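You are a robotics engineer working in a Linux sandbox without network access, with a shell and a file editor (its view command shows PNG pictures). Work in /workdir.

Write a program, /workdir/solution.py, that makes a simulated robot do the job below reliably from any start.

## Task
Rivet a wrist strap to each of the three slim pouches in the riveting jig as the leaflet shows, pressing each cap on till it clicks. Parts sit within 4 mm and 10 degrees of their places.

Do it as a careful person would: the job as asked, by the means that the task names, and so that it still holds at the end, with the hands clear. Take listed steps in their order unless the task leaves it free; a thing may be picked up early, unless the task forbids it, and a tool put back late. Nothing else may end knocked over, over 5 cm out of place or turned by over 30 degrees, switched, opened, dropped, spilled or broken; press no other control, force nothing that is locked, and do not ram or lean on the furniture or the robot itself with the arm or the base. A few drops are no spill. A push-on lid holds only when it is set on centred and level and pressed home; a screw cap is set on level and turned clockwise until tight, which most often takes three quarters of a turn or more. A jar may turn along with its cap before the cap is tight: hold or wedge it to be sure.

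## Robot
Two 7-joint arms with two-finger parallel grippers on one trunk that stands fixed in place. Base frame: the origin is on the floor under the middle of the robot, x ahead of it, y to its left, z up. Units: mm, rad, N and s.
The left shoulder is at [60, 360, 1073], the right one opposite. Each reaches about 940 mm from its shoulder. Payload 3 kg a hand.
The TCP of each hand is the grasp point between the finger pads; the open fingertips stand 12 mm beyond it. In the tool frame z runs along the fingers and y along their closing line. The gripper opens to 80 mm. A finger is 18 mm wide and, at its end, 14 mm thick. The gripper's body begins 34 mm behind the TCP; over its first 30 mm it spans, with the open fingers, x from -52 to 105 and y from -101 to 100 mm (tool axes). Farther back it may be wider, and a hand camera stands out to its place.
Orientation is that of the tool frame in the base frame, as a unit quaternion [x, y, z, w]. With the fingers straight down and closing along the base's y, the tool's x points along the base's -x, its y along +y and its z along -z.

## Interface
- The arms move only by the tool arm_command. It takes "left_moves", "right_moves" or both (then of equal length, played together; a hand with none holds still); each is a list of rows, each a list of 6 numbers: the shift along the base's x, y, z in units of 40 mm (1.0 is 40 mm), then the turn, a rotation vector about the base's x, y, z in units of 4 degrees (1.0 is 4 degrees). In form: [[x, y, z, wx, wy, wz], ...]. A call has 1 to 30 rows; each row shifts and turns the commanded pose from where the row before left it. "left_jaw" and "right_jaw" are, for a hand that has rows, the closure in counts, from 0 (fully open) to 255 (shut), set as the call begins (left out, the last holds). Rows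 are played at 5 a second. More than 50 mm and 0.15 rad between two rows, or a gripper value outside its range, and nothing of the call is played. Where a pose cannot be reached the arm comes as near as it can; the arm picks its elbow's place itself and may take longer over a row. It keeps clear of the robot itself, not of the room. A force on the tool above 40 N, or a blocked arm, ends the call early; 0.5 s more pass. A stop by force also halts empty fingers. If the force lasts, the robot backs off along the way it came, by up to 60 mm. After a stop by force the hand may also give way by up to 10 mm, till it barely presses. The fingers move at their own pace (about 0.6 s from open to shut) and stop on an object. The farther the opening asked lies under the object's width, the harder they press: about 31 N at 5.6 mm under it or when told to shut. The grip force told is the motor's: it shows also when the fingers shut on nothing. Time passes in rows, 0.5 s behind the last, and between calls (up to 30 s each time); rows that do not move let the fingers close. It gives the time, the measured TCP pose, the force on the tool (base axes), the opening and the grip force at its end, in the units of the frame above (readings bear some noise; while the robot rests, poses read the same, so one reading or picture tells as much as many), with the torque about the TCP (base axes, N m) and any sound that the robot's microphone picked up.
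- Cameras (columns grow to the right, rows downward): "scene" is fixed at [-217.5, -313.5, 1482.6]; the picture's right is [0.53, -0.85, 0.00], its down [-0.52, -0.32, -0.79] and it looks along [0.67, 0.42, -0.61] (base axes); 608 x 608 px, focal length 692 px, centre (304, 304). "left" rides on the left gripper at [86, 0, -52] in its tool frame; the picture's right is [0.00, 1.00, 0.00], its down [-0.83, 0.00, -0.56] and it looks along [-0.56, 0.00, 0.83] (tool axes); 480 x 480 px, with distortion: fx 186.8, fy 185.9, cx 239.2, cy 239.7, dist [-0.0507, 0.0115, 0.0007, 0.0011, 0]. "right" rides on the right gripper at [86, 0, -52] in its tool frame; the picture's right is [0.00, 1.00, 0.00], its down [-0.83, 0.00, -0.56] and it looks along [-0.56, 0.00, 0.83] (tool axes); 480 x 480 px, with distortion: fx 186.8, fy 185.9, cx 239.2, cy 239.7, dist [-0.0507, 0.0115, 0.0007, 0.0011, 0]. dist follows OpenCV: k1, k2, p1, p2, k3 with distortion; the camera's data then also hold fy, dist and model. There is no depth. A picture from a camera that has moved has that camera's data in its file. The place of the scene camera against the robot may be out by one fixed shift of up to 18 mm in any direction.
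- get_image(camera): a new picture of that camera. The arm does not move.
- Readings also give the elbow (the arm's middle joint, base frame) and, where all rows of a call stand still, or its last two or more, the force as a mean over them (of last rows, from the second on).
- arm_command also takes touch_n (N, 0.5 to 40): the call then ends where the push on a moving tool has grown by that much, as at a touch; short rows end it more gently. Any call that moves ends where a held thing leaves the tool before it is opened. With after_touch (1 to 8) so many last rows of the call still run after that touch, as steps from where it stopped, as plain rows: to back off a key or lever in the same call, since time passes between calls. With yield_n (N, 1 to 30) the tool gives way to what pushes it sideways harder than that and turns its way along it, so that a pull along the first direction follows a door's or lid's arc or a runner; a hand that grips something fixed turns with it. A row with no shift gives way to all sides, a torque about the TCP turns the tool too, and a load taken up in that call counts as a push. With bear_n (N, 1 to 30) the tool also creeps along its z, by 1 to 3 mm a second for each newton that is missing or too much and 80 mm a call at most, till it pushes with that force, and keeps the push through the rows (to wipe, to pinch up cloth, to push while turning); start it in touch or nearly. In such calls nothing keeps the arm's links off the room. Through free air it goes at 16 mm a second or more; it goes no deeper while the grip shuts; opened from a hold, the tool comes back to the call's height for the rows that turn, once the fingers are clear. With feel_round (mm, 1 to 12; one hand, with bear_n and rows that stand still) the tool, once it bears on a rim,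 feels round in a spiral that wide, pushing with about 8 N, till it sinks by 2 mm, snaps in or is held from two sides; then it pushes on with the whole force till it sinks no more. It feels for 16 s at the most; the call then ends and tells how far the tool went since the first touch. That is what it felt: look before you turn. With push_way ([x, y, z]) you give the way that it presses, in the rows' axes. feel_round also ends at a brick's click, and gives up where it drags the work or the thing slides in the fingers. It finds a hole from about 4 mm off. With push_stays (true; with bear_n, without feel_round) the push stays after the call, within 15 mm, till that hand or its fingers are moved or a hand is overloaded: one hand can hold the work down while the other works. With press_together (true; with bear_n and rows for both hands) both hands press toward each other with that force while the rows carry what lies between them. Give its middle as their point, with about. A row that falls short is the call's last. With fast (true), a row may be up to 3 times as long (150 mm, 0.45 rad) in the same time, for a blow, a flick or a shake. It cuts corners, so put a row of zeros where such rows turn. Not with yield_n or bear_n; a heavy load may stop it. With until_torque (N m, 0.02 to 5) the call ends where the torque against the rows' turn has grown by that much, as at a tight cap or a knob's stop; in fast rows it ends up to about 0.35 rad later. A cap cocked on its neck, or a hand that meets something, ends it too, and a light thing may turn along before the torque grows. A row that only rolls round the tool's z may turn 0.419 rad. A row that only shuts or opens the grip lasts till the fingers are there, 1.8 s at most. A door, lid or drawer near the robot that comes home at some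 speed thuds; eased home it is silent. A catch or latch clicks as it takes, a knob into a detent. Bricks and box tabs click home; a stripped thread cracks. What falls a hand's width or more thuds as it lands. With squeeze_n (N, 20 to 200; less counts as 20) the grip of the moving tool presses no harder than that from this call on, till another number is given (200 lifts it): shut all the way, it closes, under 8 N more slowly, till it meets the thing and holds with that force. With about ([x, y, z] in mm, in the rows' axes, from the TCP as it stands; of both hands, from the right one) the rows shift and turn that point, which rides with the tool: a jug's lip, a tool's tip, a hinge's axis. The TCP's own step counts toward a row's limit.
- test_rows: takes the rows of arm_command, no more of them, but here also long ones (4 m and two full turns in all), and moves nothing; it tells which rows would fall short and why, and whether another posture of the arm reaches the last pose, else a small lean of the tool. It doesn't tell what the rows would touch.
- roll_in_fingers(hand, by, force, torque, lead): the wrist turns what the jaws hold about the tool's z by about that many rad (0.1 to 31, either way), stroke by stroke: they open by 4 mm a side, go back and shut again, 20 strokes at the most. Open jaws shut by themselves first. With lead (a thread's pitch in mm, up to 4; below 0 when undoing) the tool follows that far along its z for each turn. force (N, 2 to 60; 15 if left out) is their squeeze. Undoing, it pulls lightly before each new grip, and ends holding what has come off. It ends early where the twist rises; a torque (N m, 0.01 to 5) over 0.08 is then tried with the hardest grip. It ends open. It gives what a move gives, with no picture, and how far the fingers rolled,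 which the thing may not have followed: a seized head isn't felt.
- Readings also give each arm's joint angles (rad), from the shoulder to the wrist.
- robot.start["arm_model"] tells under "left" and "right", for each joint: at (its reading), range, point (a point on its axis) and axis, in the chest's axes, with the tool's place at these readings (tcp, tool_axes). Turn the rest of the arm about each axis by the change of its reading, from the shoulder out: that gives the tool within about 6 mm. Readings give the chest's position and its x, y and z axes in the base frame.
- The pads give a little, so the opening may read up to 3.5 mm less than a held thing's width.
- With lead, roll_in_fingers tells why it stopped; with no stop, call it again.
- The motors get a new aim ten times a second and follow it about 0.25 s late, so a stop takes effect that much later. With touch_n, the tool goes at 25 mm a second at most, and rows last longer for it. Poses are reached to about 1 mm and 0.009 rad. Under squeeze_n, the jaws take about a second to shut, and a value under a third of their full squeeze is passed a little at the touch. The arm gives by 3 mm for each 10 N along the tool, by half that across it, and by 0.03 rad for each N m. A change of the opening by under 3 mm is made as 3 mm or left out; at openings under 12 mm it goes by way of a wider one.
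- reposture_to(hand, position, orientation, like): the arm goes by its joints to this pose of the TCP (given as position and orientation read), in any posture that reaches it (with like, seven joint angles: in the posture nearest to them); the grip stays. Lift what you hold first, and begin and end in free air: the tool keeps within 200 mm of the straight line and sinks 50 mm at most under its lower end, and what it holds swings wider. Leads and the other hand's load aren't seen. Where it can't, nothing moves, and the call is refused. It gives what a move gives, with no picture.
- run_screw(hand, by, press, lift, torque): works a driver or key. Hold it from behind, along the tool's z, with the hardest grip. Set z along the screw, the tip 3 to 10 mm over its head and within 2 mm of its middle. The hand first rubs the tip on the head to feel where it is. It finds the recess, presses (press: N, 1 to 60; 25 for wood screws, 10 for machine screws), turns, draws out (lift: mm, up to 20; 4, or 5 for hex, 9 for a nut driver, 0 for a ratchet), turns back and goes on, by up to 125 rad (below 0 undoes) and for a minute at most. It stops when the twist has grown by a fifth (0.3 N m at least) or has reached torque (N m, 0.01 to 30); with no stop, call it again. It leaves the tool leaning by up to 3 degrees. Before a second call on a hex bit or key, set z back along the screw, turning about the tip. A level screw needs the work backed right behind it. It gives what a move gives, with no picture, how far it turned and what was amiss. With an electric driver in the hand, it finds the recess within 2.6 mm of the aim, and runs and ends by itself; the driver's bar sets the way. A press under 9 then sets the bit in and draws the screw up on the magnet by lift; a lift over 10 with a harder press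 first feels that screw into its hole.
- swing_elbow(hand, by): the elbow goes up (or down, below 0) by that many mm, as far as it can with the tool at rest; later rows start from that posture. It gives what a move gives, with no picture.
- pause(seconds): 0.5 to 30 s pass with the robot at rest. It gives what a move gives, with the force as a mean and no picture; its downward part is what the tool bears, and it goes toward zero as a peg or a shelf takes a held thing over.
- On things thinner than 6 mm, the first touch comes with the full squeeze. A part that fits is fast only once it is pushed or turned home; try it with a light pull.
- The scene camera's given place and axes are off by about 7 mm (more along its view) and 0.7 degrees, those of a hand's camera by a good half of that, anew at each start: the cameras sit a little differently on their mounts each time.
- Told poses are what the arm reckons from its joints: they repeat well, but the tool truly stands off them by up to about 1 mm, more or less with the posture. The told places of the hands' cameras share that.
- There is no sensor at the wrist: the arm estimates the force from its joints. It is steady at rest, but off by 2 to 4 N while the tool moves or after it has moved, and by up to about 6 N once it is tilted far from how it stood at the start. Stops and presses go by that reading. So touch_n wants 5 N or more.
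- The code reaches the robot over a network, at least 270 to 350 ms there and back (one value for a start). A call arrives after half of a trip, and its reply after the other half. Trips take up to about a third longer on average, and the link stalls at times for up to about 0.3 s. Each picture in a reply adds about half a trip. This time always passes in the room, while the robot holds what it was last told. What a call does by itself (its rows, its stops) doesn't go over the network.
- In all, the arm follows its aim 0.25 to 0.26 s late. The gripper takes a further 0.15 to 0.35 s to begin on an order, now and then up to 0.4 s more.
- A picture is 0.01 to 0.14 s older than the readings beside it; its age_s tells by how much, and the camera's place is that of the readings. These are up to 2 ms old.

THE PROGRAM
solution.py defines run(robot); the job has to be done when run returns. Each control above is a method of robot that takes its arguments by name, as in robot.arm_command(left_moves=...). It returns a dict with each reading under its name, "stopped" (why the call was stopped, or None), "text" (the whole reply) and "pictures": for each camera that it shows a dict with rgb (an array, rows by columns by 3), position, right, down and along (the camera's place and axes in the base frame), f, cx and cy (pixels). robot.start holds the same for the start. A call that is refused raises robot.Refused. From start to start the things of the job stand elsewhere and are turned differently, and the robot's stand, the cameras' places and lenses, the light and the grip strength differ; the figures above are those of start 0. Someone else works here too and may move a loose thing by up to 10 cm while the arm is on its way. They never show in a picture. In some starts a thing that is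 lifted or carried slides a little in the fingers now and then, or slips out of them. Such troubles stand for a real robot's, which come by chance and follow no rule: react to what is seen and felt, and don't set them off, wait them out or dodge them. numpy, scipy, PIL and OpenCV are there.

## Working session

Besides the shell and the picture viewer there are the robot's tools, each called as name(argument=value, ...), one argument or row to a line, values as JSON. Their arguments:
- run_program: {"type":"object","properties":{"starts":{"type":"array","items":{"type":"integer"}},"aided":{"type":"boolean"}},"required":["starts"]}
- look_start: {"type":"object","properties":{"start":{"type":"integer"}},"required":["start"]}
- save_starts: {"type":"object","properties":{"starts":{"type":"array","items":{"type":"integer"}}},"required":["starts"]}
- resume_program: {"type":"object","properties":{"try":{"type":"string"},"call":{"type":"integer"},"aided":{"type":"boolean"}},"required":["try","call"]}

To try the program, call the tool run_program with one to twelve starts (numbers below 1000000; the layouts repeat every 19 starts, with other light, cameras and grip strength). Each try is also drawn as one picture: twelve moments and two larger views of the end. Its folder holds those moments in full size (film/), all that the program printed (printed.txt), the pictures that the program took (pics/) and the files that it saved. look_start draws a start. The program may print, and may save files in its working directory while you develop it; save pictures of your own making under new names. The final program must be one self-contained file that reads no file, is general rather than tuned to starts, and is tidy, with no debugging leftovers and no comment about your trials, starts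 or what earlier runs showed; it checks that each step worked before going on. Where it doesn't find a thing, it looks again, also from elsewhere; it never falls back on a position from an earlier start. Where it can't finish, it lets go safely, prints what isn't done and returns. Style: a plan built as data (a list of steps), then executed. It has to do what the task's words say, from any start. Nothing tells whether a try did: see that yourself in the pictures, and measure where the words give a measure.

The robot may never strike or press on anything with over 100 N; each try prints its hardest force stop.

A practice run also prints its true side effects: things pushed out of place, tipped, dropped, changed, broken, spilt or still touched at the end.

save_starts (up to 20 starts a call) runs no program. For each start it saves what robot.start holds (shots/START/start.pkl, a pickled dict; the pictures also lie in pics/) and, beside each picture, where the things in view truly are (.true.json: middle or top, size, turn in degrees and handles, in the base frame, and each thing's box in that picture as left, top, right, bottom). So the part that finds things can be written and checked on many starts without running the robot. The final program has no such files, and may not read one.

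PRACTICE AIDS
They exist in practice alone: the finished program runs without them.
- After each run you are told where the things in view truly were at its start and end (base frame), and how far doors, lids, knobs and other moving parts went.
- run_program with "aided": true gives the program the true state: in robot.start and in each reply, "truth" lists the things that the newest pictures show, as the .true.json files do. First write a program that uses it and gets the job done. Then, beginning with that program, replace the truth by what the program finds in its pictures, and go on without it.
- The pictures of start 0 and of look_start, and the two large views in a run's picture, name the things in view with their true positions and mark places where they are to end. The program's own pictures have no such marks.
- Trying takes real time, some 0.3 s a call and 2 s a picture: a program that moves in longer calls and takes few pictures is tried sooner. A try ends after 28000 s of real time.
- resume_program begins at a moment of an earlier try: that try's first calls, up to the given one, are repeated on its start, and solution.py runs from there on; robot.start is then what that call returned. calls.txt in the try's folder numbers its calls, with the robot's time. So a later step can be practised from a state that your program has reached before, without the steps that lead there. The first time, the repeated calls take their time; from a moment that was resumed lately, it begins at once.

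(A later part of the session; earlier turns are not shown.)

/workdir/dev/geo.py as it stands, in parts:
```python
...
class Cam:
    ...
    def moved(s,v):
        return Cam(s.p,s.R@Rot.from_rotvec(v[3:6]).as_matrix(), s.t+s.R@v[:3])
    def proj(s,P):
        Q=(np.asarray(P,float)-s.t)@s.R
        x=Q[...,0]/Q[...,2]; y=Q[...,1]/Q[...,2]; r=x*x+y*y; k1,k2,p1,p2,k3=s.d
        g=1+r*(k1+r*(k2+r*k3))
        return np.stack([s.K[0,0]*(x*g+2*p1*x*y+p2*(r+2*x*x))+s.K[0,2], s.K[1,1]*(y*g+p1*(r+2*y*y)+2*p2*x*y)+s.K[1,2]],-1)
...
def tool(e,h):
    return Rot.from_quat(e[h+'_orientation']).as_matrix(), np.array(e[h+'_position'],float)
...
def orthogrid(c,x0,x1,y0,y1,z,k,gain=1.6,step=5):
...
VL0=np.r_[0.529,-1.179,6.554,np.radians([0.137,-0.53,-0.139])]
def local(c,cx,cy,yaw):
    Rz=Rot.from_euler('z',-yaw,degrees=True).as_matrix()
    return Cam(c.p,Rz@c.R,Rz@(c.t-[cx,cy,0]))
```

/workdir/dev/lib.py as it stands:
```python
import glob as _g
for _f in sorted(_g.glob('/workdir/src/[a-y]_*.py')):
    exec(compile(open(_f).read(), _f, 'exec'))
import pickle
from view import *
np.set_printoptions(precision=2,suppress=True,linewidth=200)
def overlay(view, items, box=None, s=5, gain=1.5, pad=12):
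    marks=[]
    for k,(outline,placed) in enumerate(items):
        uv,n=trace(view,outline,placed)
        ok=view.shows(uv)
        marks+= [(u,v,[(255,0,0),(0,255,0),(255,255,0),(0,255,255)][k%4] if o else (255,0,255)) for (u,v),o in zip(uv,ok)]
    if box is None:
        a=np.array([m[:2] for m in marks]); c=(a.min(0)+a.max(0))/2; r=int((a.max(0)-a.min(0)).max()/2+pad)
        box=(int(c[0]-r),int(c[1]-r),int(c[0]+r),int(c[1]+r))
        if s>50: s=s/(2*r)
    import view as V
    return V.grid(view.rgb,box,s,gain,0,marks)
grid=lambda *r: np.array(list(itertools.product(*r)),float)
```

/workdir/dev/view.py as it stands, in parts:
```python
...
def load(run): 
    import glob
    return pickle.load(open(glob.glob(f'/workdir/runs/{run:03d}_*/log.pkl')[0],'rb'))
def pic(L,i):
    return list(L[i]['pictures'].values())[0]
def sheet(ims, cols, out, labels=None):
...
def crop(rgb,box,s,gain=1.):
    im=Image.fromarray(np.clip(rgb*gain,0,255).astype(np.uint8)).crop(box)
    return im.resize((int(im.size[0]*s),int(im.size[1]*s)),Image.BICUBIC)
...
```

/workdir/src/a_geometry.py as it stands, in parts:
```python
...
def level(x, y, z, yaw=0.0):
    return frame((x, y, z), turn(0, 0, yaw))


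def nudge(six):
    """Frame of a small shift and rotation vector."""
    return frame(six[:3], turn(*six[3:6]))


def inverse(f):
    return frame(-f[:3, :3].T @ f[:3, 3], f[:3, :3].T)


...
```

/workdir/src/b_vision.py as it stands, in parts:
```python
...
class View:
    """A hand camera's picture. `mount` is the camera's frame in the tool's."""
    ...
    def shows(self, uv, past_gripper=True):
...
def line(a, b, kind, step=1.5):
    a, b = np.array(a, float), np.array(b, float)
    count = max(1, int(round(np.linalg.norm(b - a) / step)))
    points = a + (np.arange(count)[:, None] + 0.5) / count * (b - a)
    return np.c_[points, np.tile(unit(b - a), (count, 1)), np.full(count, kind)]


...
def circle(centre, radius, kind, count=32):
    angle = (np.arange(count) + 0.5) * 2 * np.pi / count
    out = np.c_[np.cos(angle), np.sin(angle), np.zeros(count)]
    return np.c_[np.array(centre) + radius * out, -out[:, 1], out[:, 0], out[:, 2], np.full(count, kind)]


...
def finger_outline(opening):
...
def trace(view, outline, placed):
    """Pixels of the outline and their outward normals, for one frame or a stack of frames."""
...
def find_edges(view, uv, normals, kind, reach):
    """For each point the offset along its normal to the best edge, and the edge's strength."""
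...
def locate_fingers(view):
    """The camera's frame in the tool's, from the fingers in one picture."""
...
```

View /workdir/tmp/a.png

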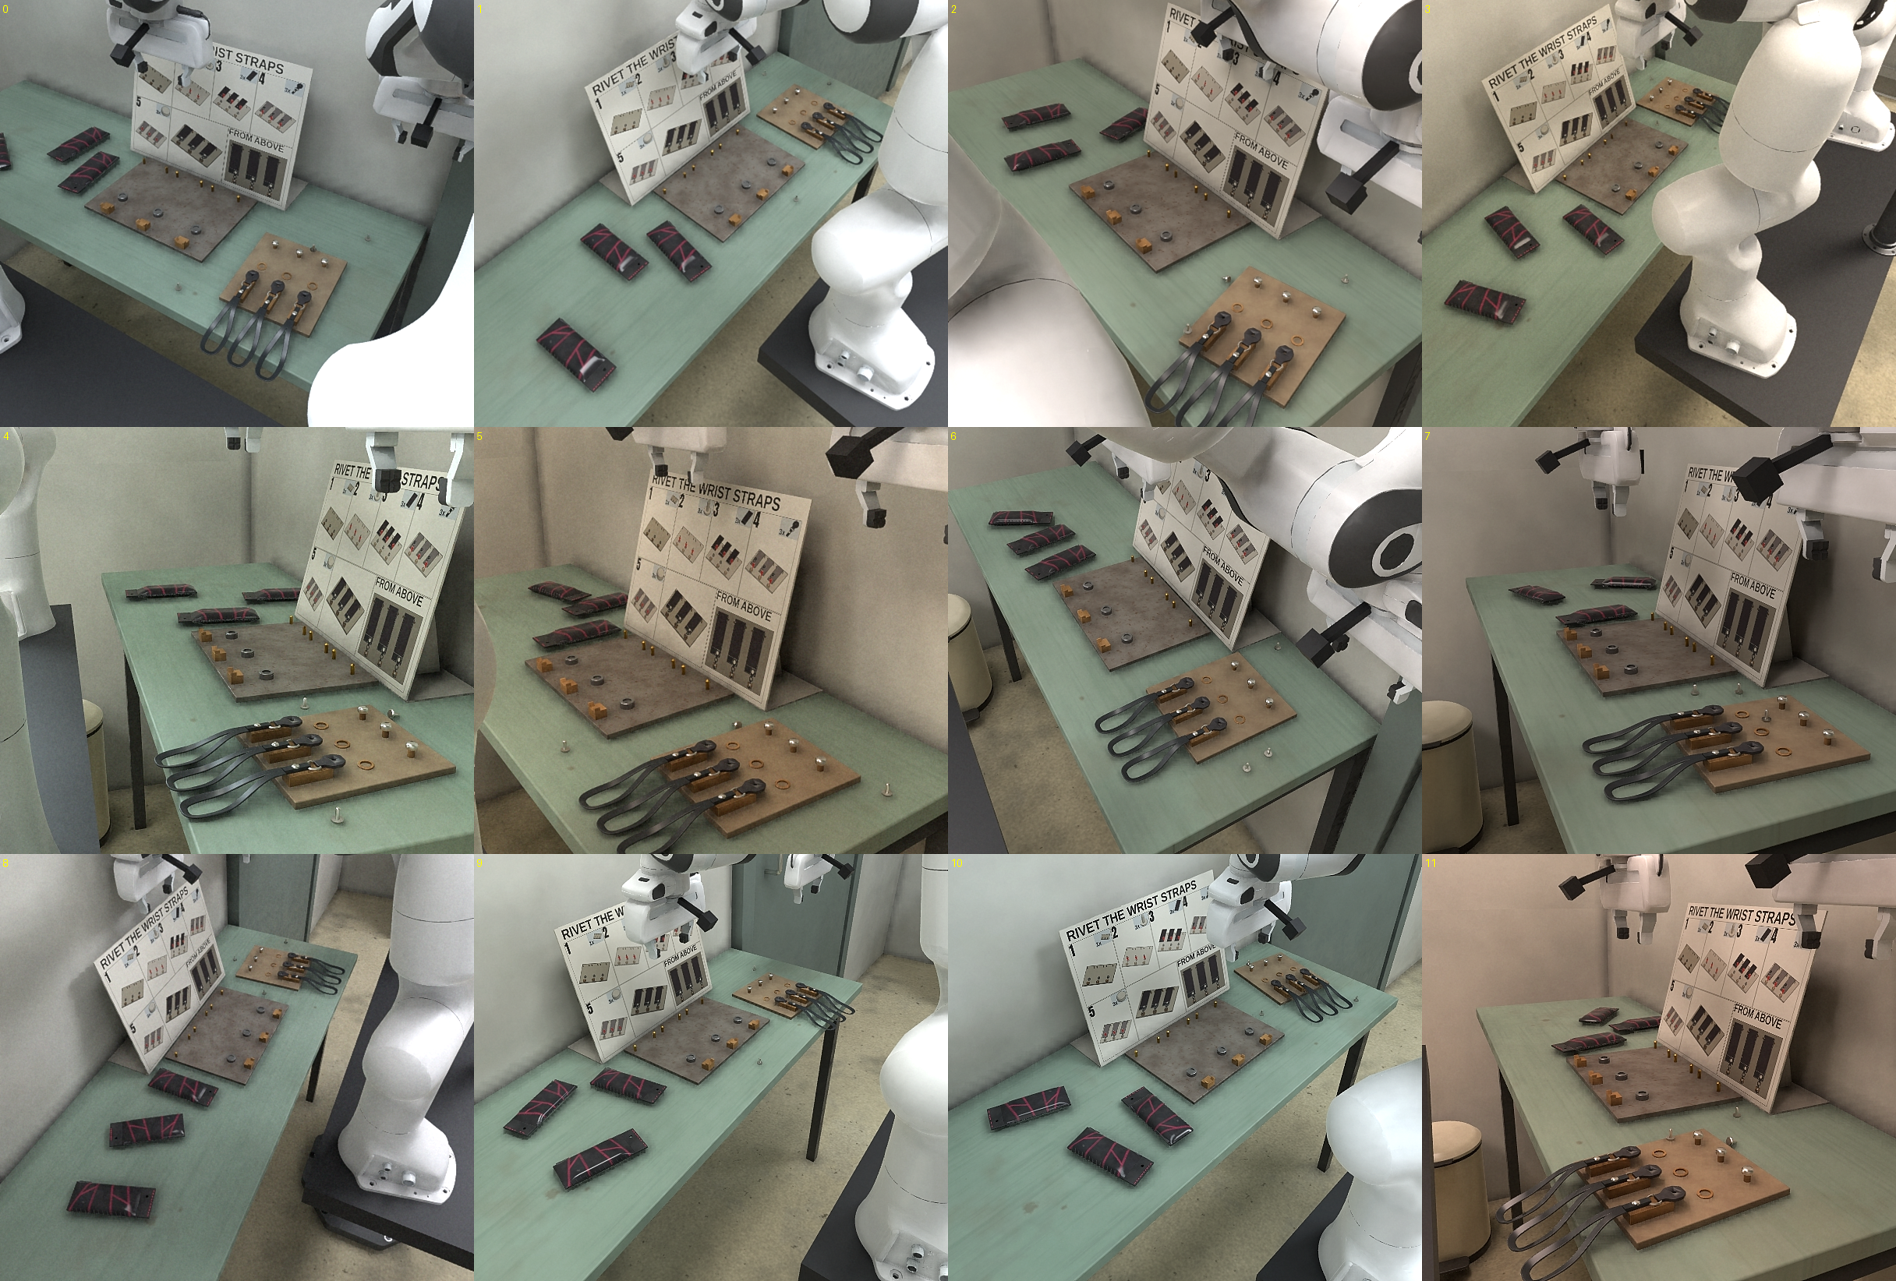

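View /workdir/tmp/b.png

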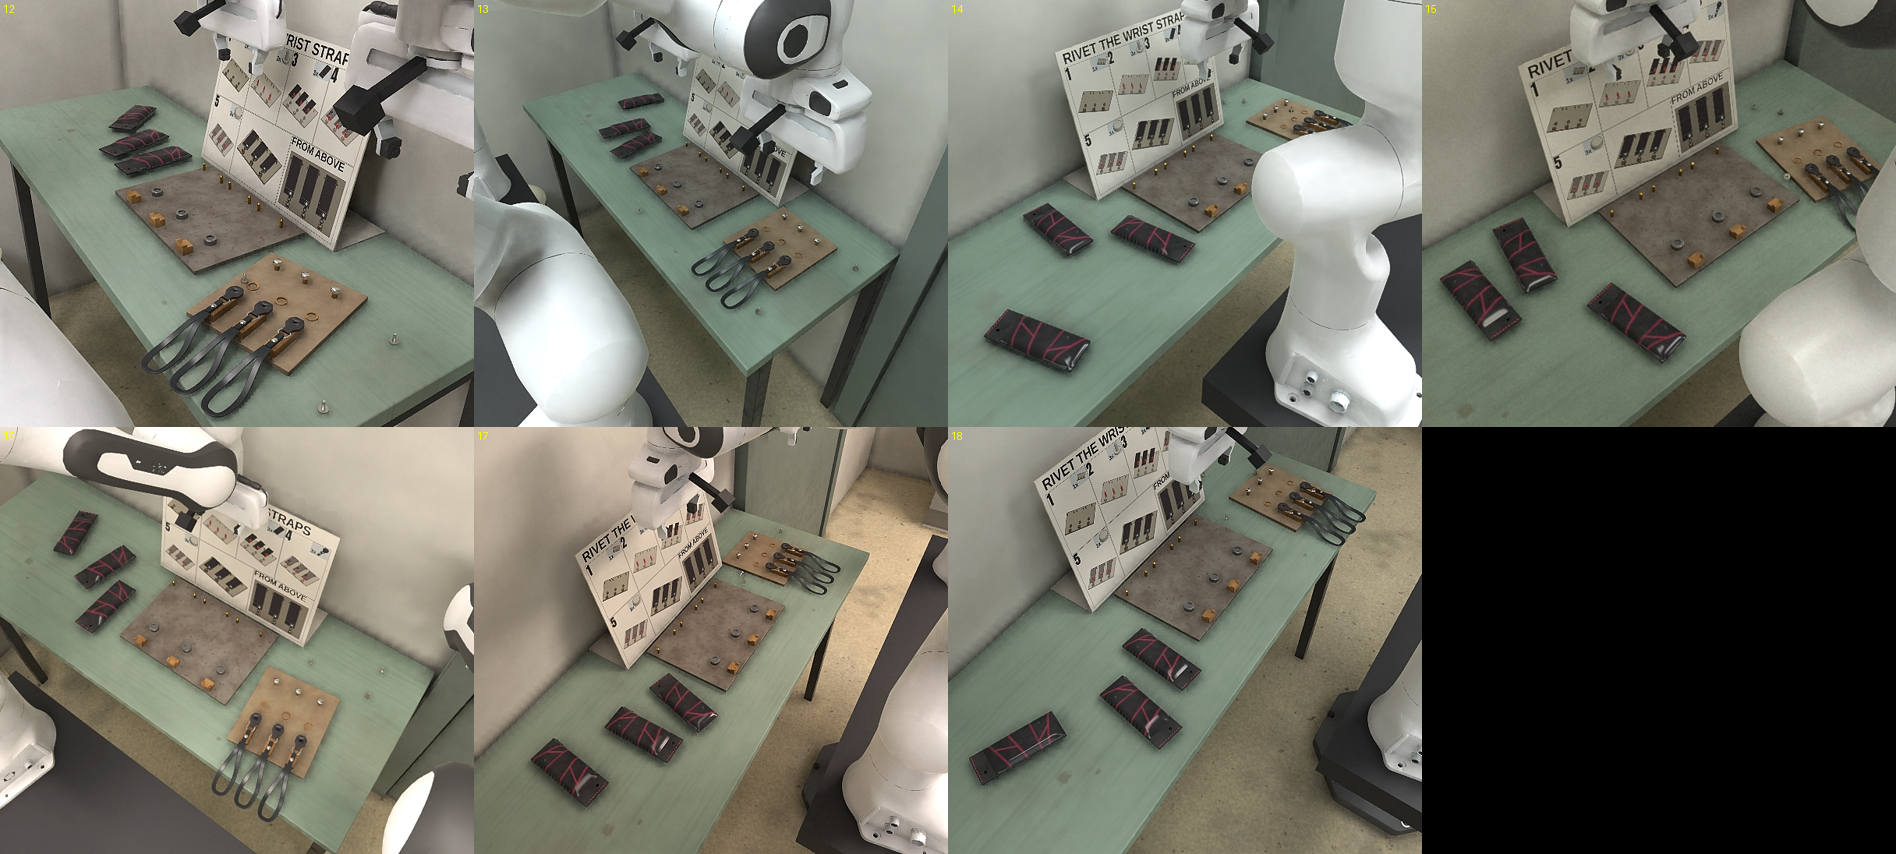

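```bash
cd /workdir/dev; python - <<'E'
import json,glob
for s in range(19):
    T={}
    for f in glob.glob(f'../shots/{s}/pics/*.true.json'):
        for t in json.load(open(f))['things']:
            T[(t['name'],tuple(t['centre']))]=t
    g=lambda n:[t for (k,_),t in T.items() if k==n]
    j=g('riveting jig')[0]['centre']
    b=g('rivet board')
    print(s,'jig',j[:2],'board',[(t['centre'][0]-j[0],t['centre'][1]-j[1],t['yaw']+90) for t in b])
    print('    posts',[(int(t['centre'][0]-j[0]),int(t['centre'][1]-j[1]),int(t['centre'][2]),t['tilt']) for t in g('rivet post')],' pouches',[(int(t['centre'][0]-j[0]),int(t['centre'][1]-j[1]),int((t['yaw']+360)%360-180)) for t in g('slim pouch')])
E
```

```text
0 jig [465.0, 265.0] board [(-59.0, -302.0, 4.0)]
    posts [(-176, -149, 747, 0), (127, -389, 747, 0), (33, -313, 756, 0)]  pouches [(-12, 222, 5), (57, 324, -4), (-74, 469, -123)]
1 jig [465.0, 215.0] board [(-3.0, -294.0, 0.0)]
    posts [(185, -364, 747, 0), (-151, -48, 747, 0), (23, -448, 747, 0)]  pouches [(-50, 228, -8), (48, 317, 1), (-66, 507, 4)]
2 jig [465.0, 65.0] board [(-44.0, -337.0, 15.0)]
    posts [(-23, -226, 744, 109), (129, -344, 747, 0), (-139, -277, 756, 0)]  pouches [(125, 283, 17), (-96, 278, 174), (-34, 445, -8)]
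3 jig [465.0, 115.0] board [(25.0, -305.0, 0.0)]
    posts [(158, -358, 747, 0), (-188, -312, 747, 0), (17, -180, 747, 0)]  pouches [(-76, 221, -11), (71, 328, -15), (-16, 482, 16)]
4 jig [465.0, 65.0] board [(-30.0, -310.0, 5.0)]
    posts [(-84, -430, 747, 0), (-22, -187, 747, 0), (78, -244, 744, 109)]  pouches [(-38, 223, -8), (124, 337, -9), (-111, 439, -4)]
5 jig [465.0, 115.0] board [(4.0, -317.0, -3.0)]
    posts [(100, -441, 747, 0), (54, -218, 744, 109), (-159, -139, 747, 0)]  pouches [(17, 208, 0), (128, 337, 6), (94, 471, 106)]
6 jig [515.0, 165.0] board [(25.0, -305.0, 0.0)]
    posts [(194, -242, 747, 0), (-9, -432, 747, 0), (35, -426, 747, 0)]  pouches [(-62, 214, 13), (-68, 329, 10), (-80, 452, 153)]
7 jig [515.0, 65.0] board [(30.0, -336.0, -2.0)]
    posts [(77, -206, 747, 0), (18, -186, 747, 0), (57, -310, 756, 0)]  pouches [(-11, 212, 5), (-88, 434, -69), (125, 453, -29)]
8 jig [465.0, 165.0] board [(-8.0, -305.0, 3.0)]
    posts [(-23, -178, 747, 0), (9, -447, 747, 0), (119, -294, 747, 0)]  pouches [(19, 214, 0), (32, 344, -147), (11, 498, 19)]
9 jig [615.0, 115.0] board [(-57.0, -282.0, -6.0)]
    posts [(-169, 10, 747, 0), (78, -380, 747, 0)]  pouches [(8, 238, 11), (102, 379, -78), (-87, 404, 71)]
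10 jig [565.0, 165.0] board [(50.0, -345.0, -12.0)]
    posts [(-148, -393, 747, 0), (-15, -181, 747, 0), (147, -328, 756, 0)]  pouches [(-76, 224, 176), (-88, 346, 13), (114, 384, -111)]
11 jig [515.0, 115.0] board [(-92.0, -317.0, 6.0)]
    posts [(-62, -236, 756, 0), (15, -265, 744, 109), (67, -193, 747, 0)]  pouches [(-34, 227, 13), (126, 329, 6), (62, 461, -128)]
12 jig [515.0, 215.0] board [(-42.0, -275.0, 17.0)]
    posts [(42, -408, 747, 0), (-105, -444, 747, 0), (-55, -209, 756, 0)]  pouches [(13, 231, 4), (18, 333, 16), (78, 476, 41)]
13 jig [515.0, 65.0] board []
    posts [(-128, -405, 747, 0), (107, -448, 747, 0), (-169, -20, 747, 0)]  pouches [(-34, 235, 10), (-19, 339, -9), (113, 469, 170)]
14 jig [465.0, 115.0] board [(-20.0, -339.0, 0.0)]
    posts [(181, -299, 747, 0), (13, -369, 756, 0), (146, -341, 747, 0)]  pouches [(-55, 223, 10), (98, 321, 176), (-80, 496, -162)]
15 jig [465.0, 165.0] board [(-51.0, -270.0, -12.0)]
    posts [(-50, -174, 749, 40), (91, -316, 747, 0), (140, -287, 747, 0)]  pouches [(-113, 238, -170), (106, 301, 170), (72, 399, 3)]
16 jig [465.0, 215.0] board [(-58.0, -268.0, 7.0)]
    posts [(89, -243, 747, 0), (161, -382, 747, 0), (90, -385, 747, 0)]  pouches [(-63, 231, 0), (26, 317, -12), (67, 463, -161)]
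17 jig [515.0, 165.0] board [(25.0, -305.0, 0.0)]
    posts [(50, -204, 744, 109), (30, -183, 747, 0), (42, -437, 747, 0)]  pouches [(-41, 220, 166), (-16, 322, 1), (56, 455, -6)]
18 jig [565.0, 265.0] board [(-32.0, -324.0, -5.0)]
    posts [(167, -291, 747, 0), (58, -356, 756, 0), (36, -184, 747, 0)]  pouches [(-70, 225, -6), (-103, 336, -9), (25, 503, -111)]
```

```bash
cd /workdir/dev; python - <<'E'
from lib import *
from geo import Cam,VL0,orthogrid
L=load(4)
ims=[]
for i,box,z in ((10,(355,435,245,285),763.3),(12,(355,435,245,285),763.3),(8,(400,440,245,285),759.3),(22,(355,435,245,285),763.3),(4,(355,435,145,185),763.3)):
    c=Cam(pic(L,i)).moved(VL0)
    ims.append(orthogrid(c,*box,z,9,1.5))
sheet(ims,5,'a.png')
print(pic(L,2).keys(), {k:v for k,v in pic(L,2).items() if k!='rgb'})
print(L[1]['text'])
E
```

```text
dict_keys(['position', 'right', 'down', 'along', 'f', 'cx', 'cy', 'fy', 'dist', 'model', 'age_s', 'rgb']) {'position': array([378.9, 261.9, 950. ]), 'right': array([0.   , 1.   , 0.001]), 'down': array([ 0.828, -0.001,  0.561]), 'along': array([ 0.561,  0.001, -0.828]), 'f': 186.8, 'cx': 239.2, 'cy': 239.7, 'fy': 185.9, 'dist': array([-0.051,  0.011,  0.001,  0.001,  0.   ]), 'model': 'radial', 'age_s': 0.042}
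time_s: 1.9
left_position: [465.8, 261.9, 897.4]
left_orientation: [0.0, 1.0, 0.0, 0.0]
left_force: [1.2, -1.2, 2.3]
left_moment: [0.26, 0.23, 0.05]
left_gripper_width: 80.1
left_grip_force: 0.0
left_joint angles: [0.08, -0.061, 0.159, 2.669, 0.019, 0.534, 0.223]
left_elbow: [121.0, 342.0, 1393.0]
right_position: [584.9, -190.1, 995.3]
right_orientation: [0.0, 1.0, 0.0, 0.001]
right_force: [-0.3, 0.1, 1.2]
right_moment: [-0.07, -0.1, -0.07]
right_gripper_width: 80.1
right_grip_force: 0.0
right_joint angles: [0.215, 0.099, 0.099, 2.152, -0.012, 0.89, 0.323]
right_elbow: [169.1, -328.0, 1378.9]
left joints allow a turn about the tool's z of: [3.84, -1.745]
chest position: [0.1, -0.1, 1072.9]
chest axes: [[1.0, 0.0, 0.0], [0.0, 1.0, 0.0], [0.0, 0.0, 1.0]]
```

View /workdir/tmp/a.png

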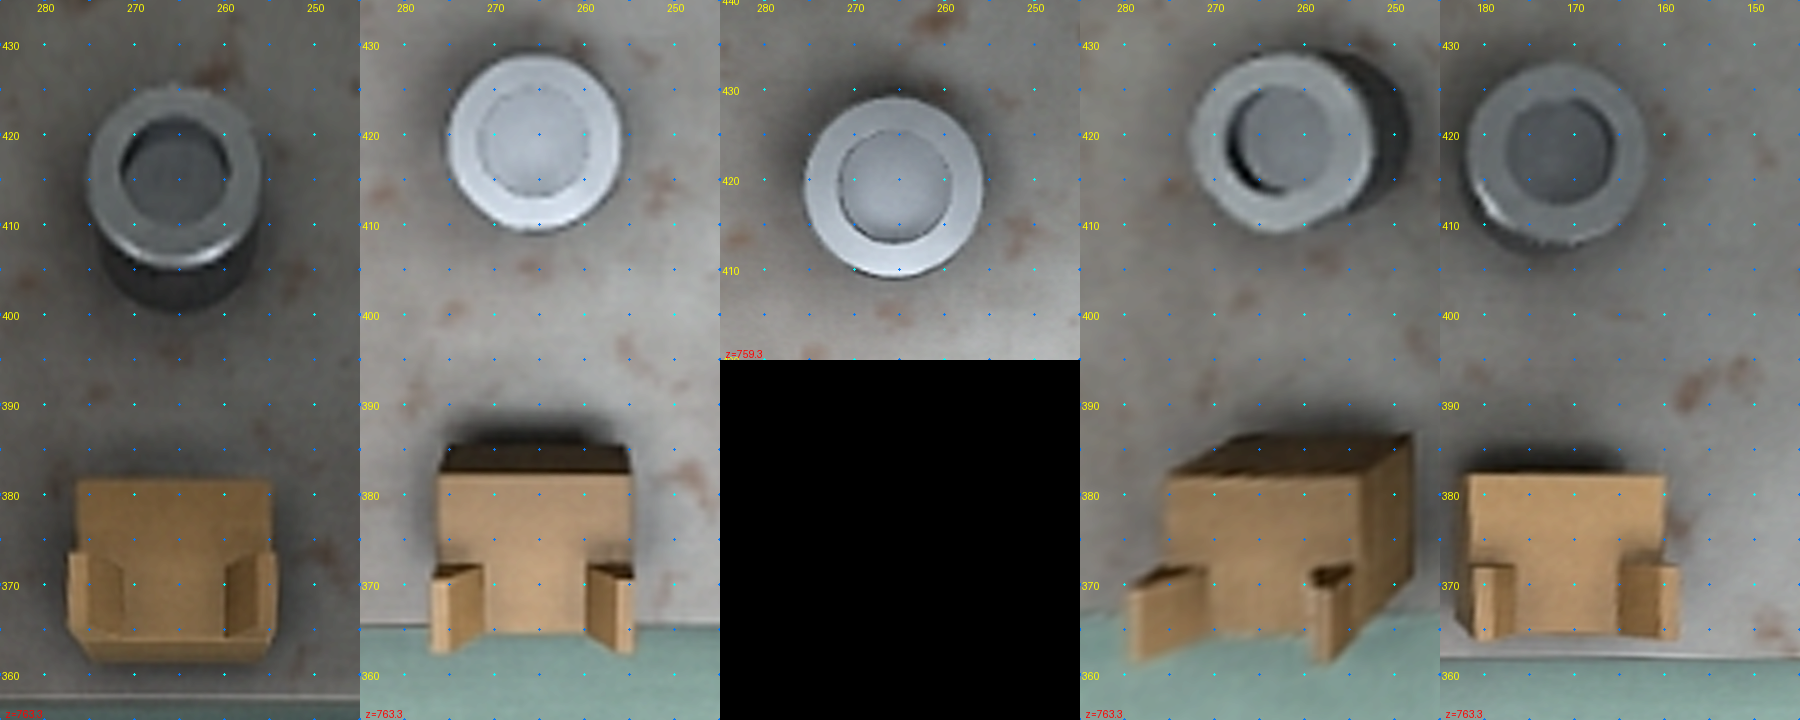

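```bash
cd /workdir/dev; cat > t6.py <<'E'
from lib import *
L=load(4)
idx=list(range(2,27,2))
f0=locate_fingers(View(pic(L,2),NOMINAL_MOUNT,80.1)); print(f0)
M0=NOMINAL_MOUNT@nudge(f0.x)
V=[View(pic(L,i),M0,80.1) for i in idx]
def segs():
    S={}
    S['near']=line((-105,150,10),(-105,-150,10),ANY,5)
    S['right']=line((-105,-150,10),(105,-150,10),ANY,5)
    S['left']=line((105,150,10),(-105,150,10),ANY,5)
    for k,y in enumerate((-100,0,100)):
        S[f'rim{k}']=circle((-45.8,y,19.3),10,BRIGHTER,24)
        S[f'cup{k}']=circle((-45.8,y,19.3),6.35,DARKER,24)
        S[f'bfar{k}']=line((-83,y-10,23.3),(-83,y+10,23.3),ANY,2)
        S[f'bl{k}']=line((-83.5,y+10.8,23.3),(-91,y+10.8,23.3),ANY,2)
        S[f'br{k}']=line((-91,y-10.8,23.3),(-83.5,y-10.8,23.3),ANY,2)
    return S
S=segs(); O=np.vstack(list(S.values()))
def mk(V,O):
    ss=[Sight(v,lambda e:O,lambda x,v=v: inverse(v.tool@NOMINAL_MOUNT@nudge(x[:6]))@level(*x[6:10])) for v in V]
    fo=finger_outline(80.1)
    ss+=[Sight(V[0],lambda e:fo,lambda x: inverse(NOMINAL_MOUNT@nudge(x[:6])),False)]
    return ss
r=fit(mk(V,O),(*f0.x,465,265,740,0),(3,3,3,1,1,1,5,5,5,2),(4,3,2,1.5,1.5,1.5)); print(r.x,np.round(r.support,2))
M=NOMINAL_MOUNT@nudge(r.x[:6]); J=level(*r.x[6:])
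# per-view correction, then per-segment correction
P=[]
for v in V:
    q=fit([Sight(v,lambda e:O,lambda x: inverse(v.tool@M)@J@nudge(np.r_[x,0,0,0]))],(0,0,0),(1,1,1),(1.5,1.5,1.5)); print(q.x,np.round(q.support,2))
    P.append(inverse(v.tool@M)@J@nudge(np.r_[q.x,0,0,0]))
for n,o in S.items():
    q=fit([Sight(v,lambda e:o,lambda x,p=p: p@nudge(np.r_[x,0,0,0])) for v,p in zip(V,P)],(0,0,0),(1,1,1),(1.5,1.5,1.5))
    rr=[]
    for v,p in zip(V,P):
        p=p@nudge(np.r_[q.x,0,0,0]); uv,nn=trace(v,o,p); k=v.shows(uv)
        if k.sum()>3:
            off,st=find_edges(v,uv[k],nn[k],o[k,6],1.5); rr.append(np.median(off))
    print(n,q.x,np.round(np.mean([s for s in q.support if s]),2),np.round(rr,1))
for v in V: v.mount=M
sheet([overlay(V[i],[(O,P[i])],(0,0,480,330),1.9,1.3) for i in (0,3,4,10)],2,'a.png')
E
python t6.py
```

```text
Fit(x=array([-0.64, -1.36,  6.1 ,  0.04, -0.21, -0.32]), support=[0.8947368421052632])
[  0.29  -1.17   6.24   0.14  -0.5   -0.09 464.79 265.62 739.76   0.  ] [0.63 0.61 0.54 0.51 0.49 0.57 0.44 0.71 0.65 0.48 0.51 0.54 0.57 0.84]
[-0.07 -0.11 -0.15] [0.65]
[0.08 0.07 0.33] [0.61]
[-0.23 -0.28 -0.37] [0.61]
[ 0.04 -0.02 -0.03] [0.51]
[-0.44  0.09  0.14] [0.53]
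[ 0.03  0.   -0.08] [0.57]
[ 0.39 -0.14 -0.15] [0.52]
[ 0.08 -0.   -0.04] [0.7]
[ 0.05 -0.19  0.22] [0.66]
[-0.18  0.16  0.31] [0.53]
[ 0.09 -0.39  0.32] [0.54]
[ 0.06  0.23 -0.19] [0.57]
[ 0.25  0.36 -0.07] [0.57]
near [-0.08  0.    0.2 ] 0.8 [-0.  -0.1 -0.   0.2 -0.2  0.  -0.2  0.1 -0.1 -0.   0.3]
right [ 0.   -0.03 -0.12] 0.96 [-0.  -0.1  0.   0.  -0.1  0.   0.1 -0.  -0.1  0.   0.  -0. ]
left [ 0.   -0.17  0.18] 0.94 [ 0.  -0.1  0.  -0.   0.1  0.  -0.1 -0.1 -0.1 -0.  -0.   0.1  0. ]
rim0 [ 0.24  1.45 -0.39] 0.07 [-1.8 -1.6 -1.2 -1.3 -1.1 -1.2 -1.6 -1.3 -1.2 -1.2 -1.2 -1.2]
cup0 [-0.02  0.24  0.53] 0.12 [-0.4 -1.8 -0.8 -0.2 -0.9 -1.8 -1.2 -0.6 -1.1 -1.4 -1.  -1.4]
bfar0 [ 0.06 -0.   -0.08] 0.82 [-0.   0.1 -0.1  0.1  0.1 -0.2 -0.1  0.2]
bl0 [0. 0. 0.] nan [ 0.7  0.5  0.5 -0.6 -0.  -0.1  0.1 -0.3]
br0 [0. 0. 0.] nan [-1.  -1.3 -0.5 -0.3 -0.4 -0.6  0.5  0.7]
rim1 [ 0.02 -0.03 -0.35] 0.92 [ 0.   0.3  0.4 -0.   0.5 -0.1 -0.  -0.   0.2  0.3  0.3  0.1  0.2]
cup1 [ 0.08 -0.11  0.55] 0.9 [-0.   0.  -0.1  0.3 -0.   0.3  0.1  0.1  0.  -0.  -0.  -0.1 -0.1]
bfar1 [ 0.17 -0.    0.06] 1.0 [ 0.  -0.2  0.1  0.3  0.  -0.2 -0.1 -0.   0.   0.1  0.2]
bl1 [0. 0. 0.] nan [-0.1 -0.3  0.4 -0.4 -0.4 -0.1 -0.1 -0.4 -0.5 -0.1 -0.1]
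br1 [0. 0. 0.] nan [ 0.   0.4 -0.1  0.5  0.7  0.1  0.1  0.7  0.6  0.3  0.3]
rim2 [ 0.01 -4.5  -0.11] 0.71 [0.2 0.5 0.3 0.2 0.3 0.1 0.1 0.3 0.4 0.2 0.1 0. ]
cup2 [-0.28  0.21 -0.13] 0.08 [-1.8 -1.6 -1.6 -1.1 -0.8 -1.8 -1.2 -1.6 -1.8 -1.8 -1.4 -0.9]
bfar2 [ 0.27 -0.    0.2 ] 0.84 [-0.1  0.2  0.1 -0.2 -0.2 -0.2  0.1  0.1  0.2]
bl2 [0. 0. 0.] nan [-0.8  0.1 -1.  -1.7  0.1  0.5 -0.7  1.  -1.8]
br2 [0. 0. 0.] nan [ 0.1 -0.7  0.2 -0.6 -0.3 -0.4 -0.2  0.   0.9]
numpy/_core/fromnumeric.py:3860: RuntimeWarning: Mean of empty slice.
  return _methods._mean(a, axis=axis, dtype=dtype,
numpy/_core/_methods.py:144: RuntimeWarning: invalid value encountered in scalar divide
  ret = ret.dtype.type(ret / rcount)
```

```bash
cd /workdir/dev; python - <<'E'
import json,glob,collections
S=collections.defaultdict(collections.Counter)
for f in glob.glob(f'../shots/*/pics/*.true.json'):
    for t in json.load(open(f))['things']:
        if 'size' in t: S[t['name']][tuple(t['size'])]+=1
for k,v in S.items(): print(k,dict(v))
E
sed -i 's/enumerate((-100,0,100))/enumerate((-95,0,95))/' t6.py; python t6.py 2>/dev/null
```

```text
rivet post {(12.0, 12.0, 15.0): 168}
slim pouch {(151.0, 56.0, 22.0): 171}
short strap tab {(67.0, 22.0, 5.0): 171}
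rivet cap {(13.0, 13.0, 7.0): 171}
strap leaflet {(420.0, 115.0, 296.0): 57}
riveting jig {(300.0, 210.0, 28.0): 57}
rivet board {(170.0, 190.0, 22.0): 54}
Fit(x=array([-0.64, -1.36,  6.1 ,  0.04, -0.21, -0.32]), support=[0.8947368421052632])
[  0.33  -1.03   6.32   0.16  -0.51  -0.13 464.91 265.55 739.87  -0.01] [0.93 0.85 0.74 0.73 0.71 0.85 0.67 0.9  0.88 0.74 0.81 0.84 0.77 0.68]
[-0.08 -0.13 -0.23] [0.95]
[0.09 0.12 0.34] [0.87]
[-0.19 -0.18 -0.16] [0.84]
[0.02 0.04 0.23] [0.83]
[-0.37  0.06  0.08] [0.75]
[ 0.03  0.01 -0.19] [0.87]
[ 0.29 -0.12  0.21] [0.85]
[ 0.06 -0.02 -0.16] [0.89]
[ 0.05 -0.17  0.11] [0.86]
[-0.16  0.13  0.25] [0.86]
[-0.01 -0.23  0.2 ] [0.87]
[0.12 0.14 0.06] [0.84]
[0.32 0.4  0.1 ] [0.85]
near [-0.12  0.    0.03] 0.8 [-0.  -0.1 -0.   0.2 -0.1  0.  -0.1  0.3 -0.1 -0.   0.3]
right [ 0.    0.09 -0.19] 0.91 [ 0.1  0.1 -0.  -0.2  0.   0.2 -0.   0.1 -0.   0.  -0.8 -0.4]
left [ 0.   -0.41  0.2 ] 0.95 [ 0.1 -0.2 -0.2 -0.4  0.   0.1 -0.3 -0.4  0.  -0.   0.   0.1  0.1]
rim0 [-0.13 -0.09 -0.58] 0.7 [ 0.2  0.4  0.   0.1  0.2  0.1  0.4 -0.3  0.9  0.2 -0.1  0.1  0.1]
cup0 [ 0.04 -0.06  0.37] 0.91 [ 0.  -0.   0.  -0.2 -0.1 -0.1 -0.  -0.1  0.  -0.   0.  -0.1]
bfar0 [ 0.1  -0.   -0.15] 1.0 [-0.   0.2 -0.1  0.   0.  -0.2 -0.   0.2]
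bl0 [0. 0. 0.] nan [0.3 0.  0.5 0.2 0.3 0.4 0.1 0.2]
br0 [0. 0. 0.] nan [-0.1 -0.1 -0.4 -0.2 -0.2  0.4  0.2  0.1]
rim1 [ 0.02 -0.02 -0.34] 0.92 [ 0.1  0.3  0.4 -0.1  0.5 -0.1 -0.1  0.   0.2  0.4  0.3 -0.   0.1]
cup1 [ 0.07 -0.09  0.49] 0.9 [-0.   0.  -0.   0.2 -0.   0.3  0.1  0.1  0.1 -0.1 -0.   0.1  0. ]
bfar1 [ 0.15 -0.   -0.01] 1.0 [ 0.  -0.2  0.1  0.2  0.  -0.1 -0.  -0.   0.   0.2  0.2]
bl1 [0. 0. 0.] nan [-0.  -0.4  0.4 -0.2 -0.4 -0.1 -0.1 -0.2 -0.5  0.1 -0.1]
br1 [0. 0. 0.] nan [ 0.   0.6 -0.1  0.3  0.6  0.   0.1  0.6  0.7  0.1  0.3]
rim2 [-0.07 -0.02  0.09] 0.84 [0.2 0.4 0.3 0.  0.5 0.1 0.1 0.2 0.4 0.3 0.1 0. ]
cup2 [ 0.13 -0.03  0.43] 0.99 [ 0.  -0.1  0.1 -0.1 -0.1 -0.1 -0.1 -0.  -0.1 -0.   0.  -0. ]
bfar2 [ 0.19 -0.    0.11] 1.0 [-0.1  0.3  0.1 -0.1 -0.1 -0.2  0.   0.2  0.2]
bl2 [0. 0. 0.] nan [-0.   0.1 -0.4 -0.1 -0.1 -0.2  0.   0.1 -0.1]
br2 [0. 0. 0.] nan [ 0.3 -0.1  0.9  0.5  0.3  0.6  0.8  0.3  0.3]
```

```bash
cd /workdir/dev; python - <<'E'
from lib import *
from geo import Cam,VL0,orthogrid,local
L=load(6)
for i in (31,33,35,23,25,27): print(i,[(t['name'],t['centre']) for t in L[i]['truth'] if 'post' in t['name']])
ims=[]
for i,P in ((31,(592,-124,747)),(33,(592,-124,747)),(35,(592,-124,747)),(23,(498,-48,756)),(25,(498,-48,756)),(23,(468,-33,763)),(25,(468,-33,763)),(27,(468,-33,763))):
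    c=Cam(pic(L,i)).moved(VL0); u,v=c.proj(P).astype(int)
    ims.append(crop(pic(L,i)['rgb'],(u-25,v-25,u+25,v+25),9,1.3))
sheet(ims,4,'a.png')
ims=[]
for i in (15,17,19,29):
    c=local(Cam(pic(L,i)).moved(VL0),346,9,4)
    ims.append(orthogrid(c,-45,45,-22,22,765,10,2.2))
sheet(ims,4,'b.png')
E
```

```text
31 [('rivet post', [289.0, 116.0, 747.0]), ('rivet post', [592.0, -124.0, 747.0]), ('rivet post', [501.0, -50.0, 756.0])]
33 [('rivet post', [289.0, 116.0, 747.0]), ('rivet post', [592.0, -124.0, 747.0]), ('rivet post', [501.0, -50.0, 756.0])]
35 [('rivet post', [289.0, 116.0, 747.0]), ('rivet post', [592.0, -124.0, 747.0]), ('rivet post', [501.0, -50.0, 756.0])]
23 [('rivet post', [289.0, 116.0, 747.0]), ('rivet post', [592.0, -124.0, 747.0]), ('rivet post', [498.0, -48.0, 756.0])]
25 [('rivet post', [289.0, 116.0, 747.0]), ('rivet post', [592.0, -124.0, 747.0]), ('rivet post', [498.0, -48.0, 756.0])]
27 [('rivet post', [289.0, 116.0, 747.0]), ('rivet post', [592.0, -124.0, 747.0]), ('rivet post', [498.0, -48.0, 756.0])]
```

View /workdir/tmp/a.png

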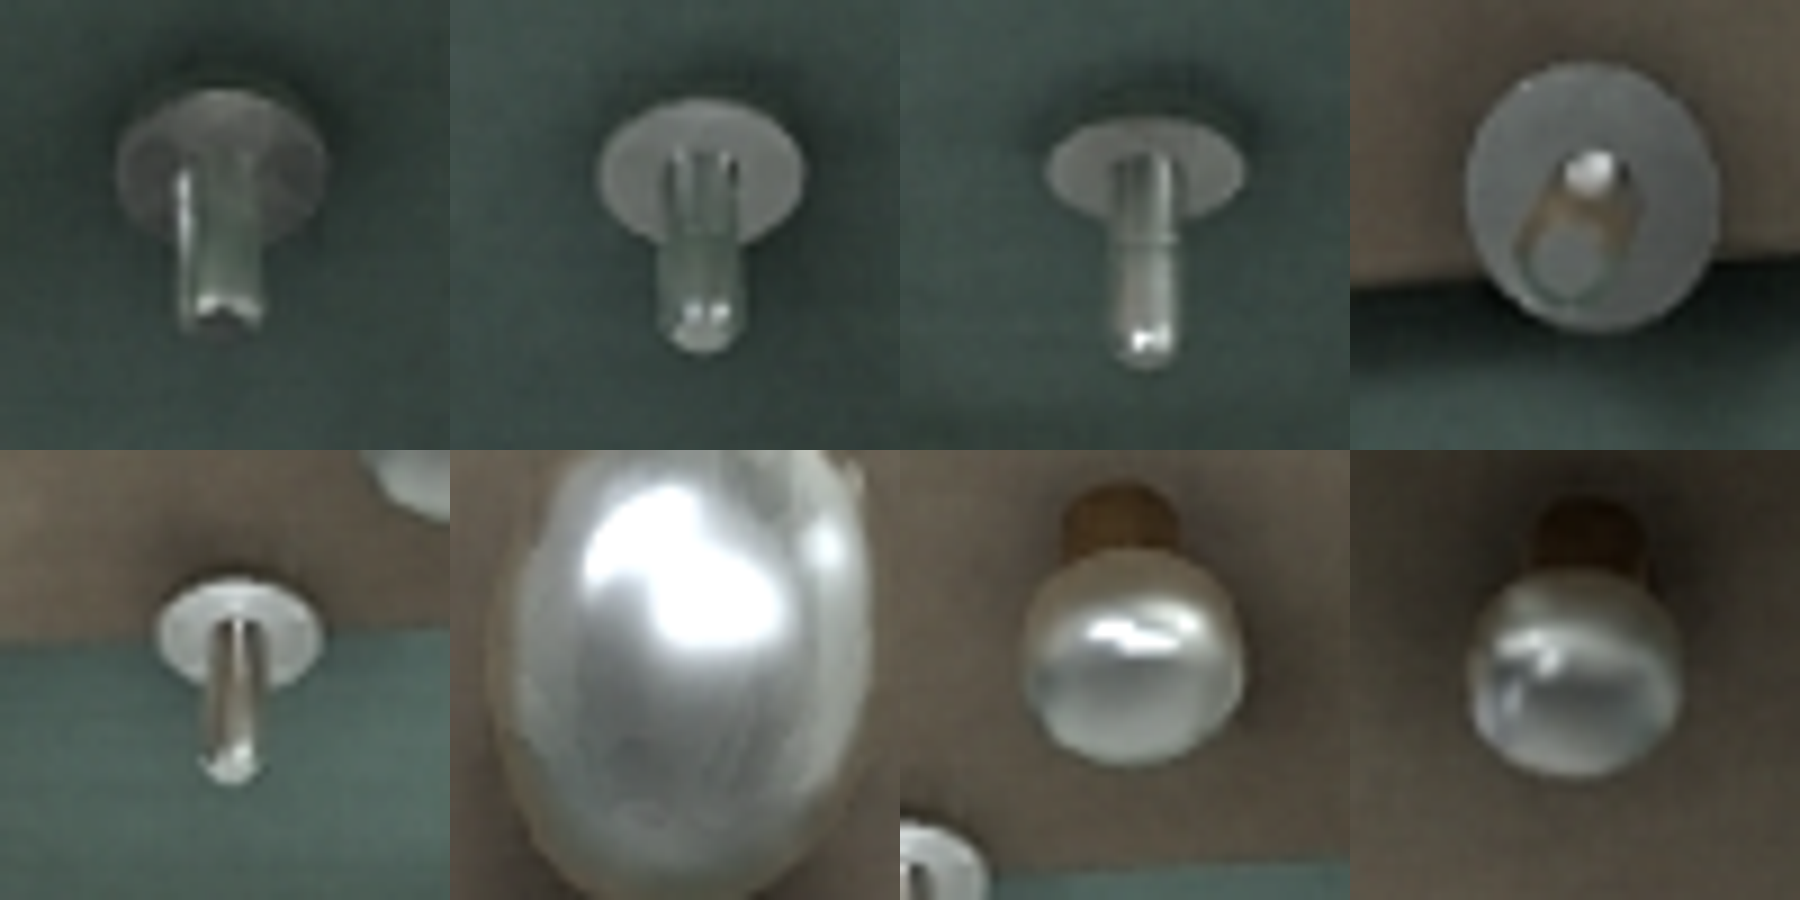

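View /workdir/tmp/b.png

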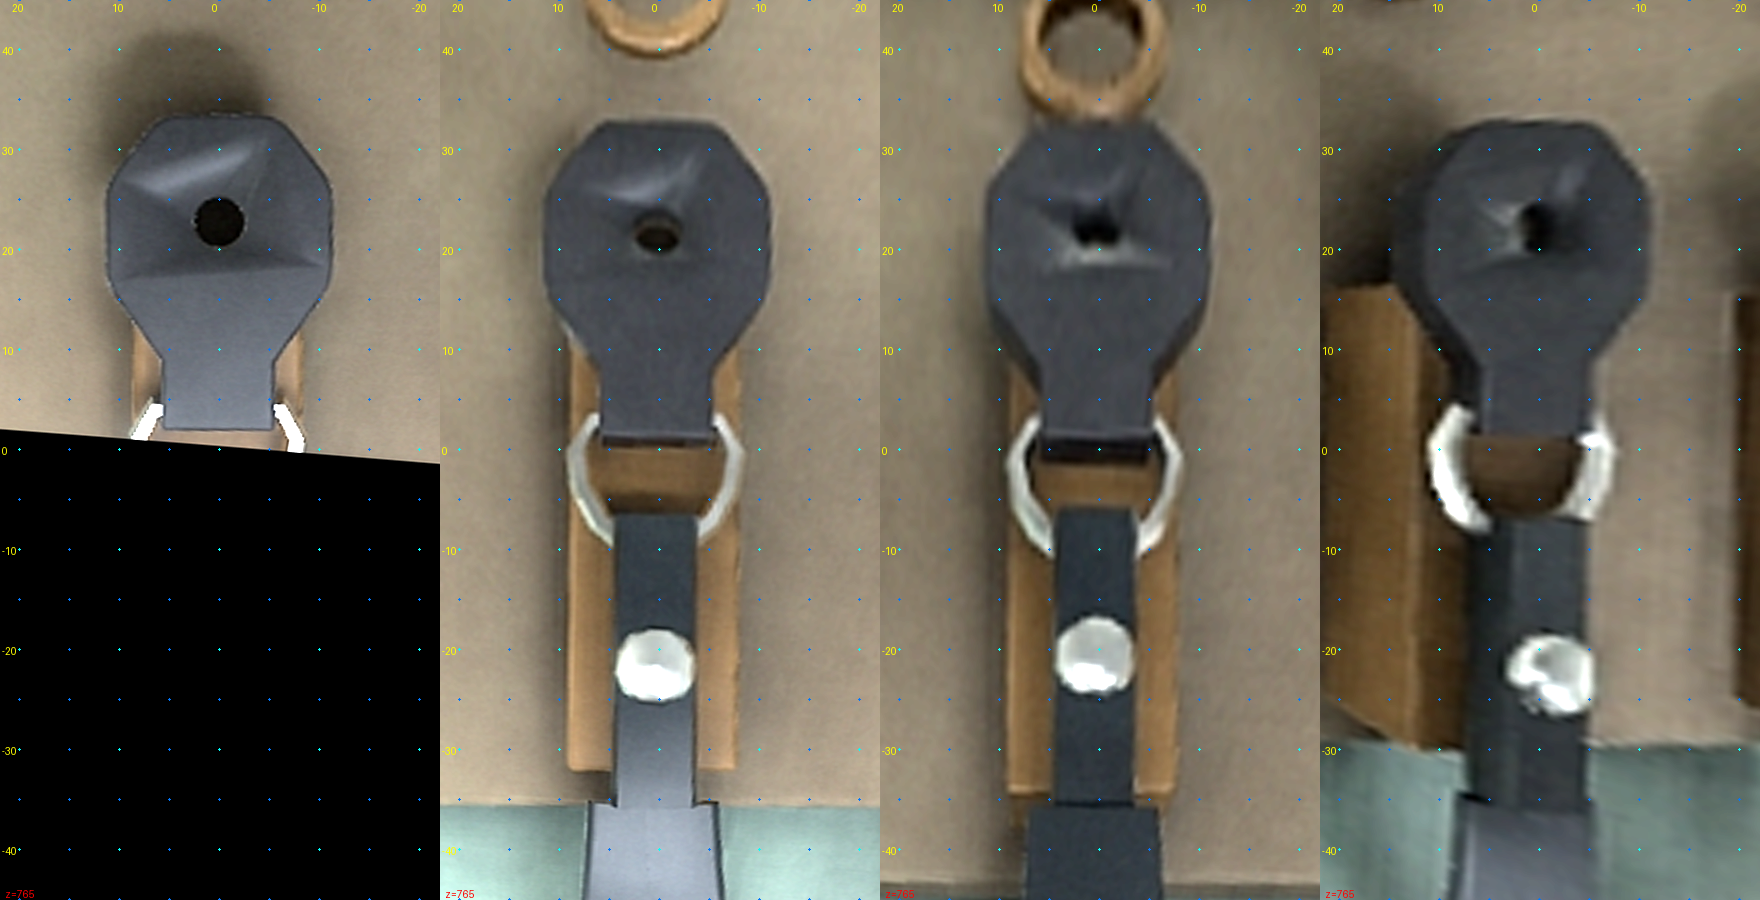

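```bash
cd /workdir/dev; python - <<'E'
from lib import *
from geo import Cam,VL0,orthogrid,local
L=load(6)
print([(t['centre'],t['yaw']) for t in L[4]['truth'] if 'pouch' in t['name']],[(t['centre'],t['yaw']) for t in L[12]['truth'] if 'pouch' in t['name']])
ims=[]
for i,z in ((4,752.5),(6,752.5),(8,752.5),(10,752.5),(12,752.5)):
    t=min([t for t in L[i]['truth'] if 'pouch' in t['name']],key=lambda t:abs(t['centre'][1]-487))
    c=local(Cam(pic(L,i)).moved(VL0),*t['centre'][:2],t['yaw']+180)
    ims.append(orthogrid(c,-85,85,-38,38,z,5,2.2))
sheet(ims,5,'b.png')
E
```

```text
[([380.0, 484.0, 751.0], -175.0), ([522.0, 589.0, 751.0], 176.0), ([391.0, 734.0, 751.0], 57.0)] [([380.0, 484.0, 751.0], -175.0), ([522.0, 589.0, 751.0], 176.0), ([391.0, 734.0, 751.0], 57.0)]
```

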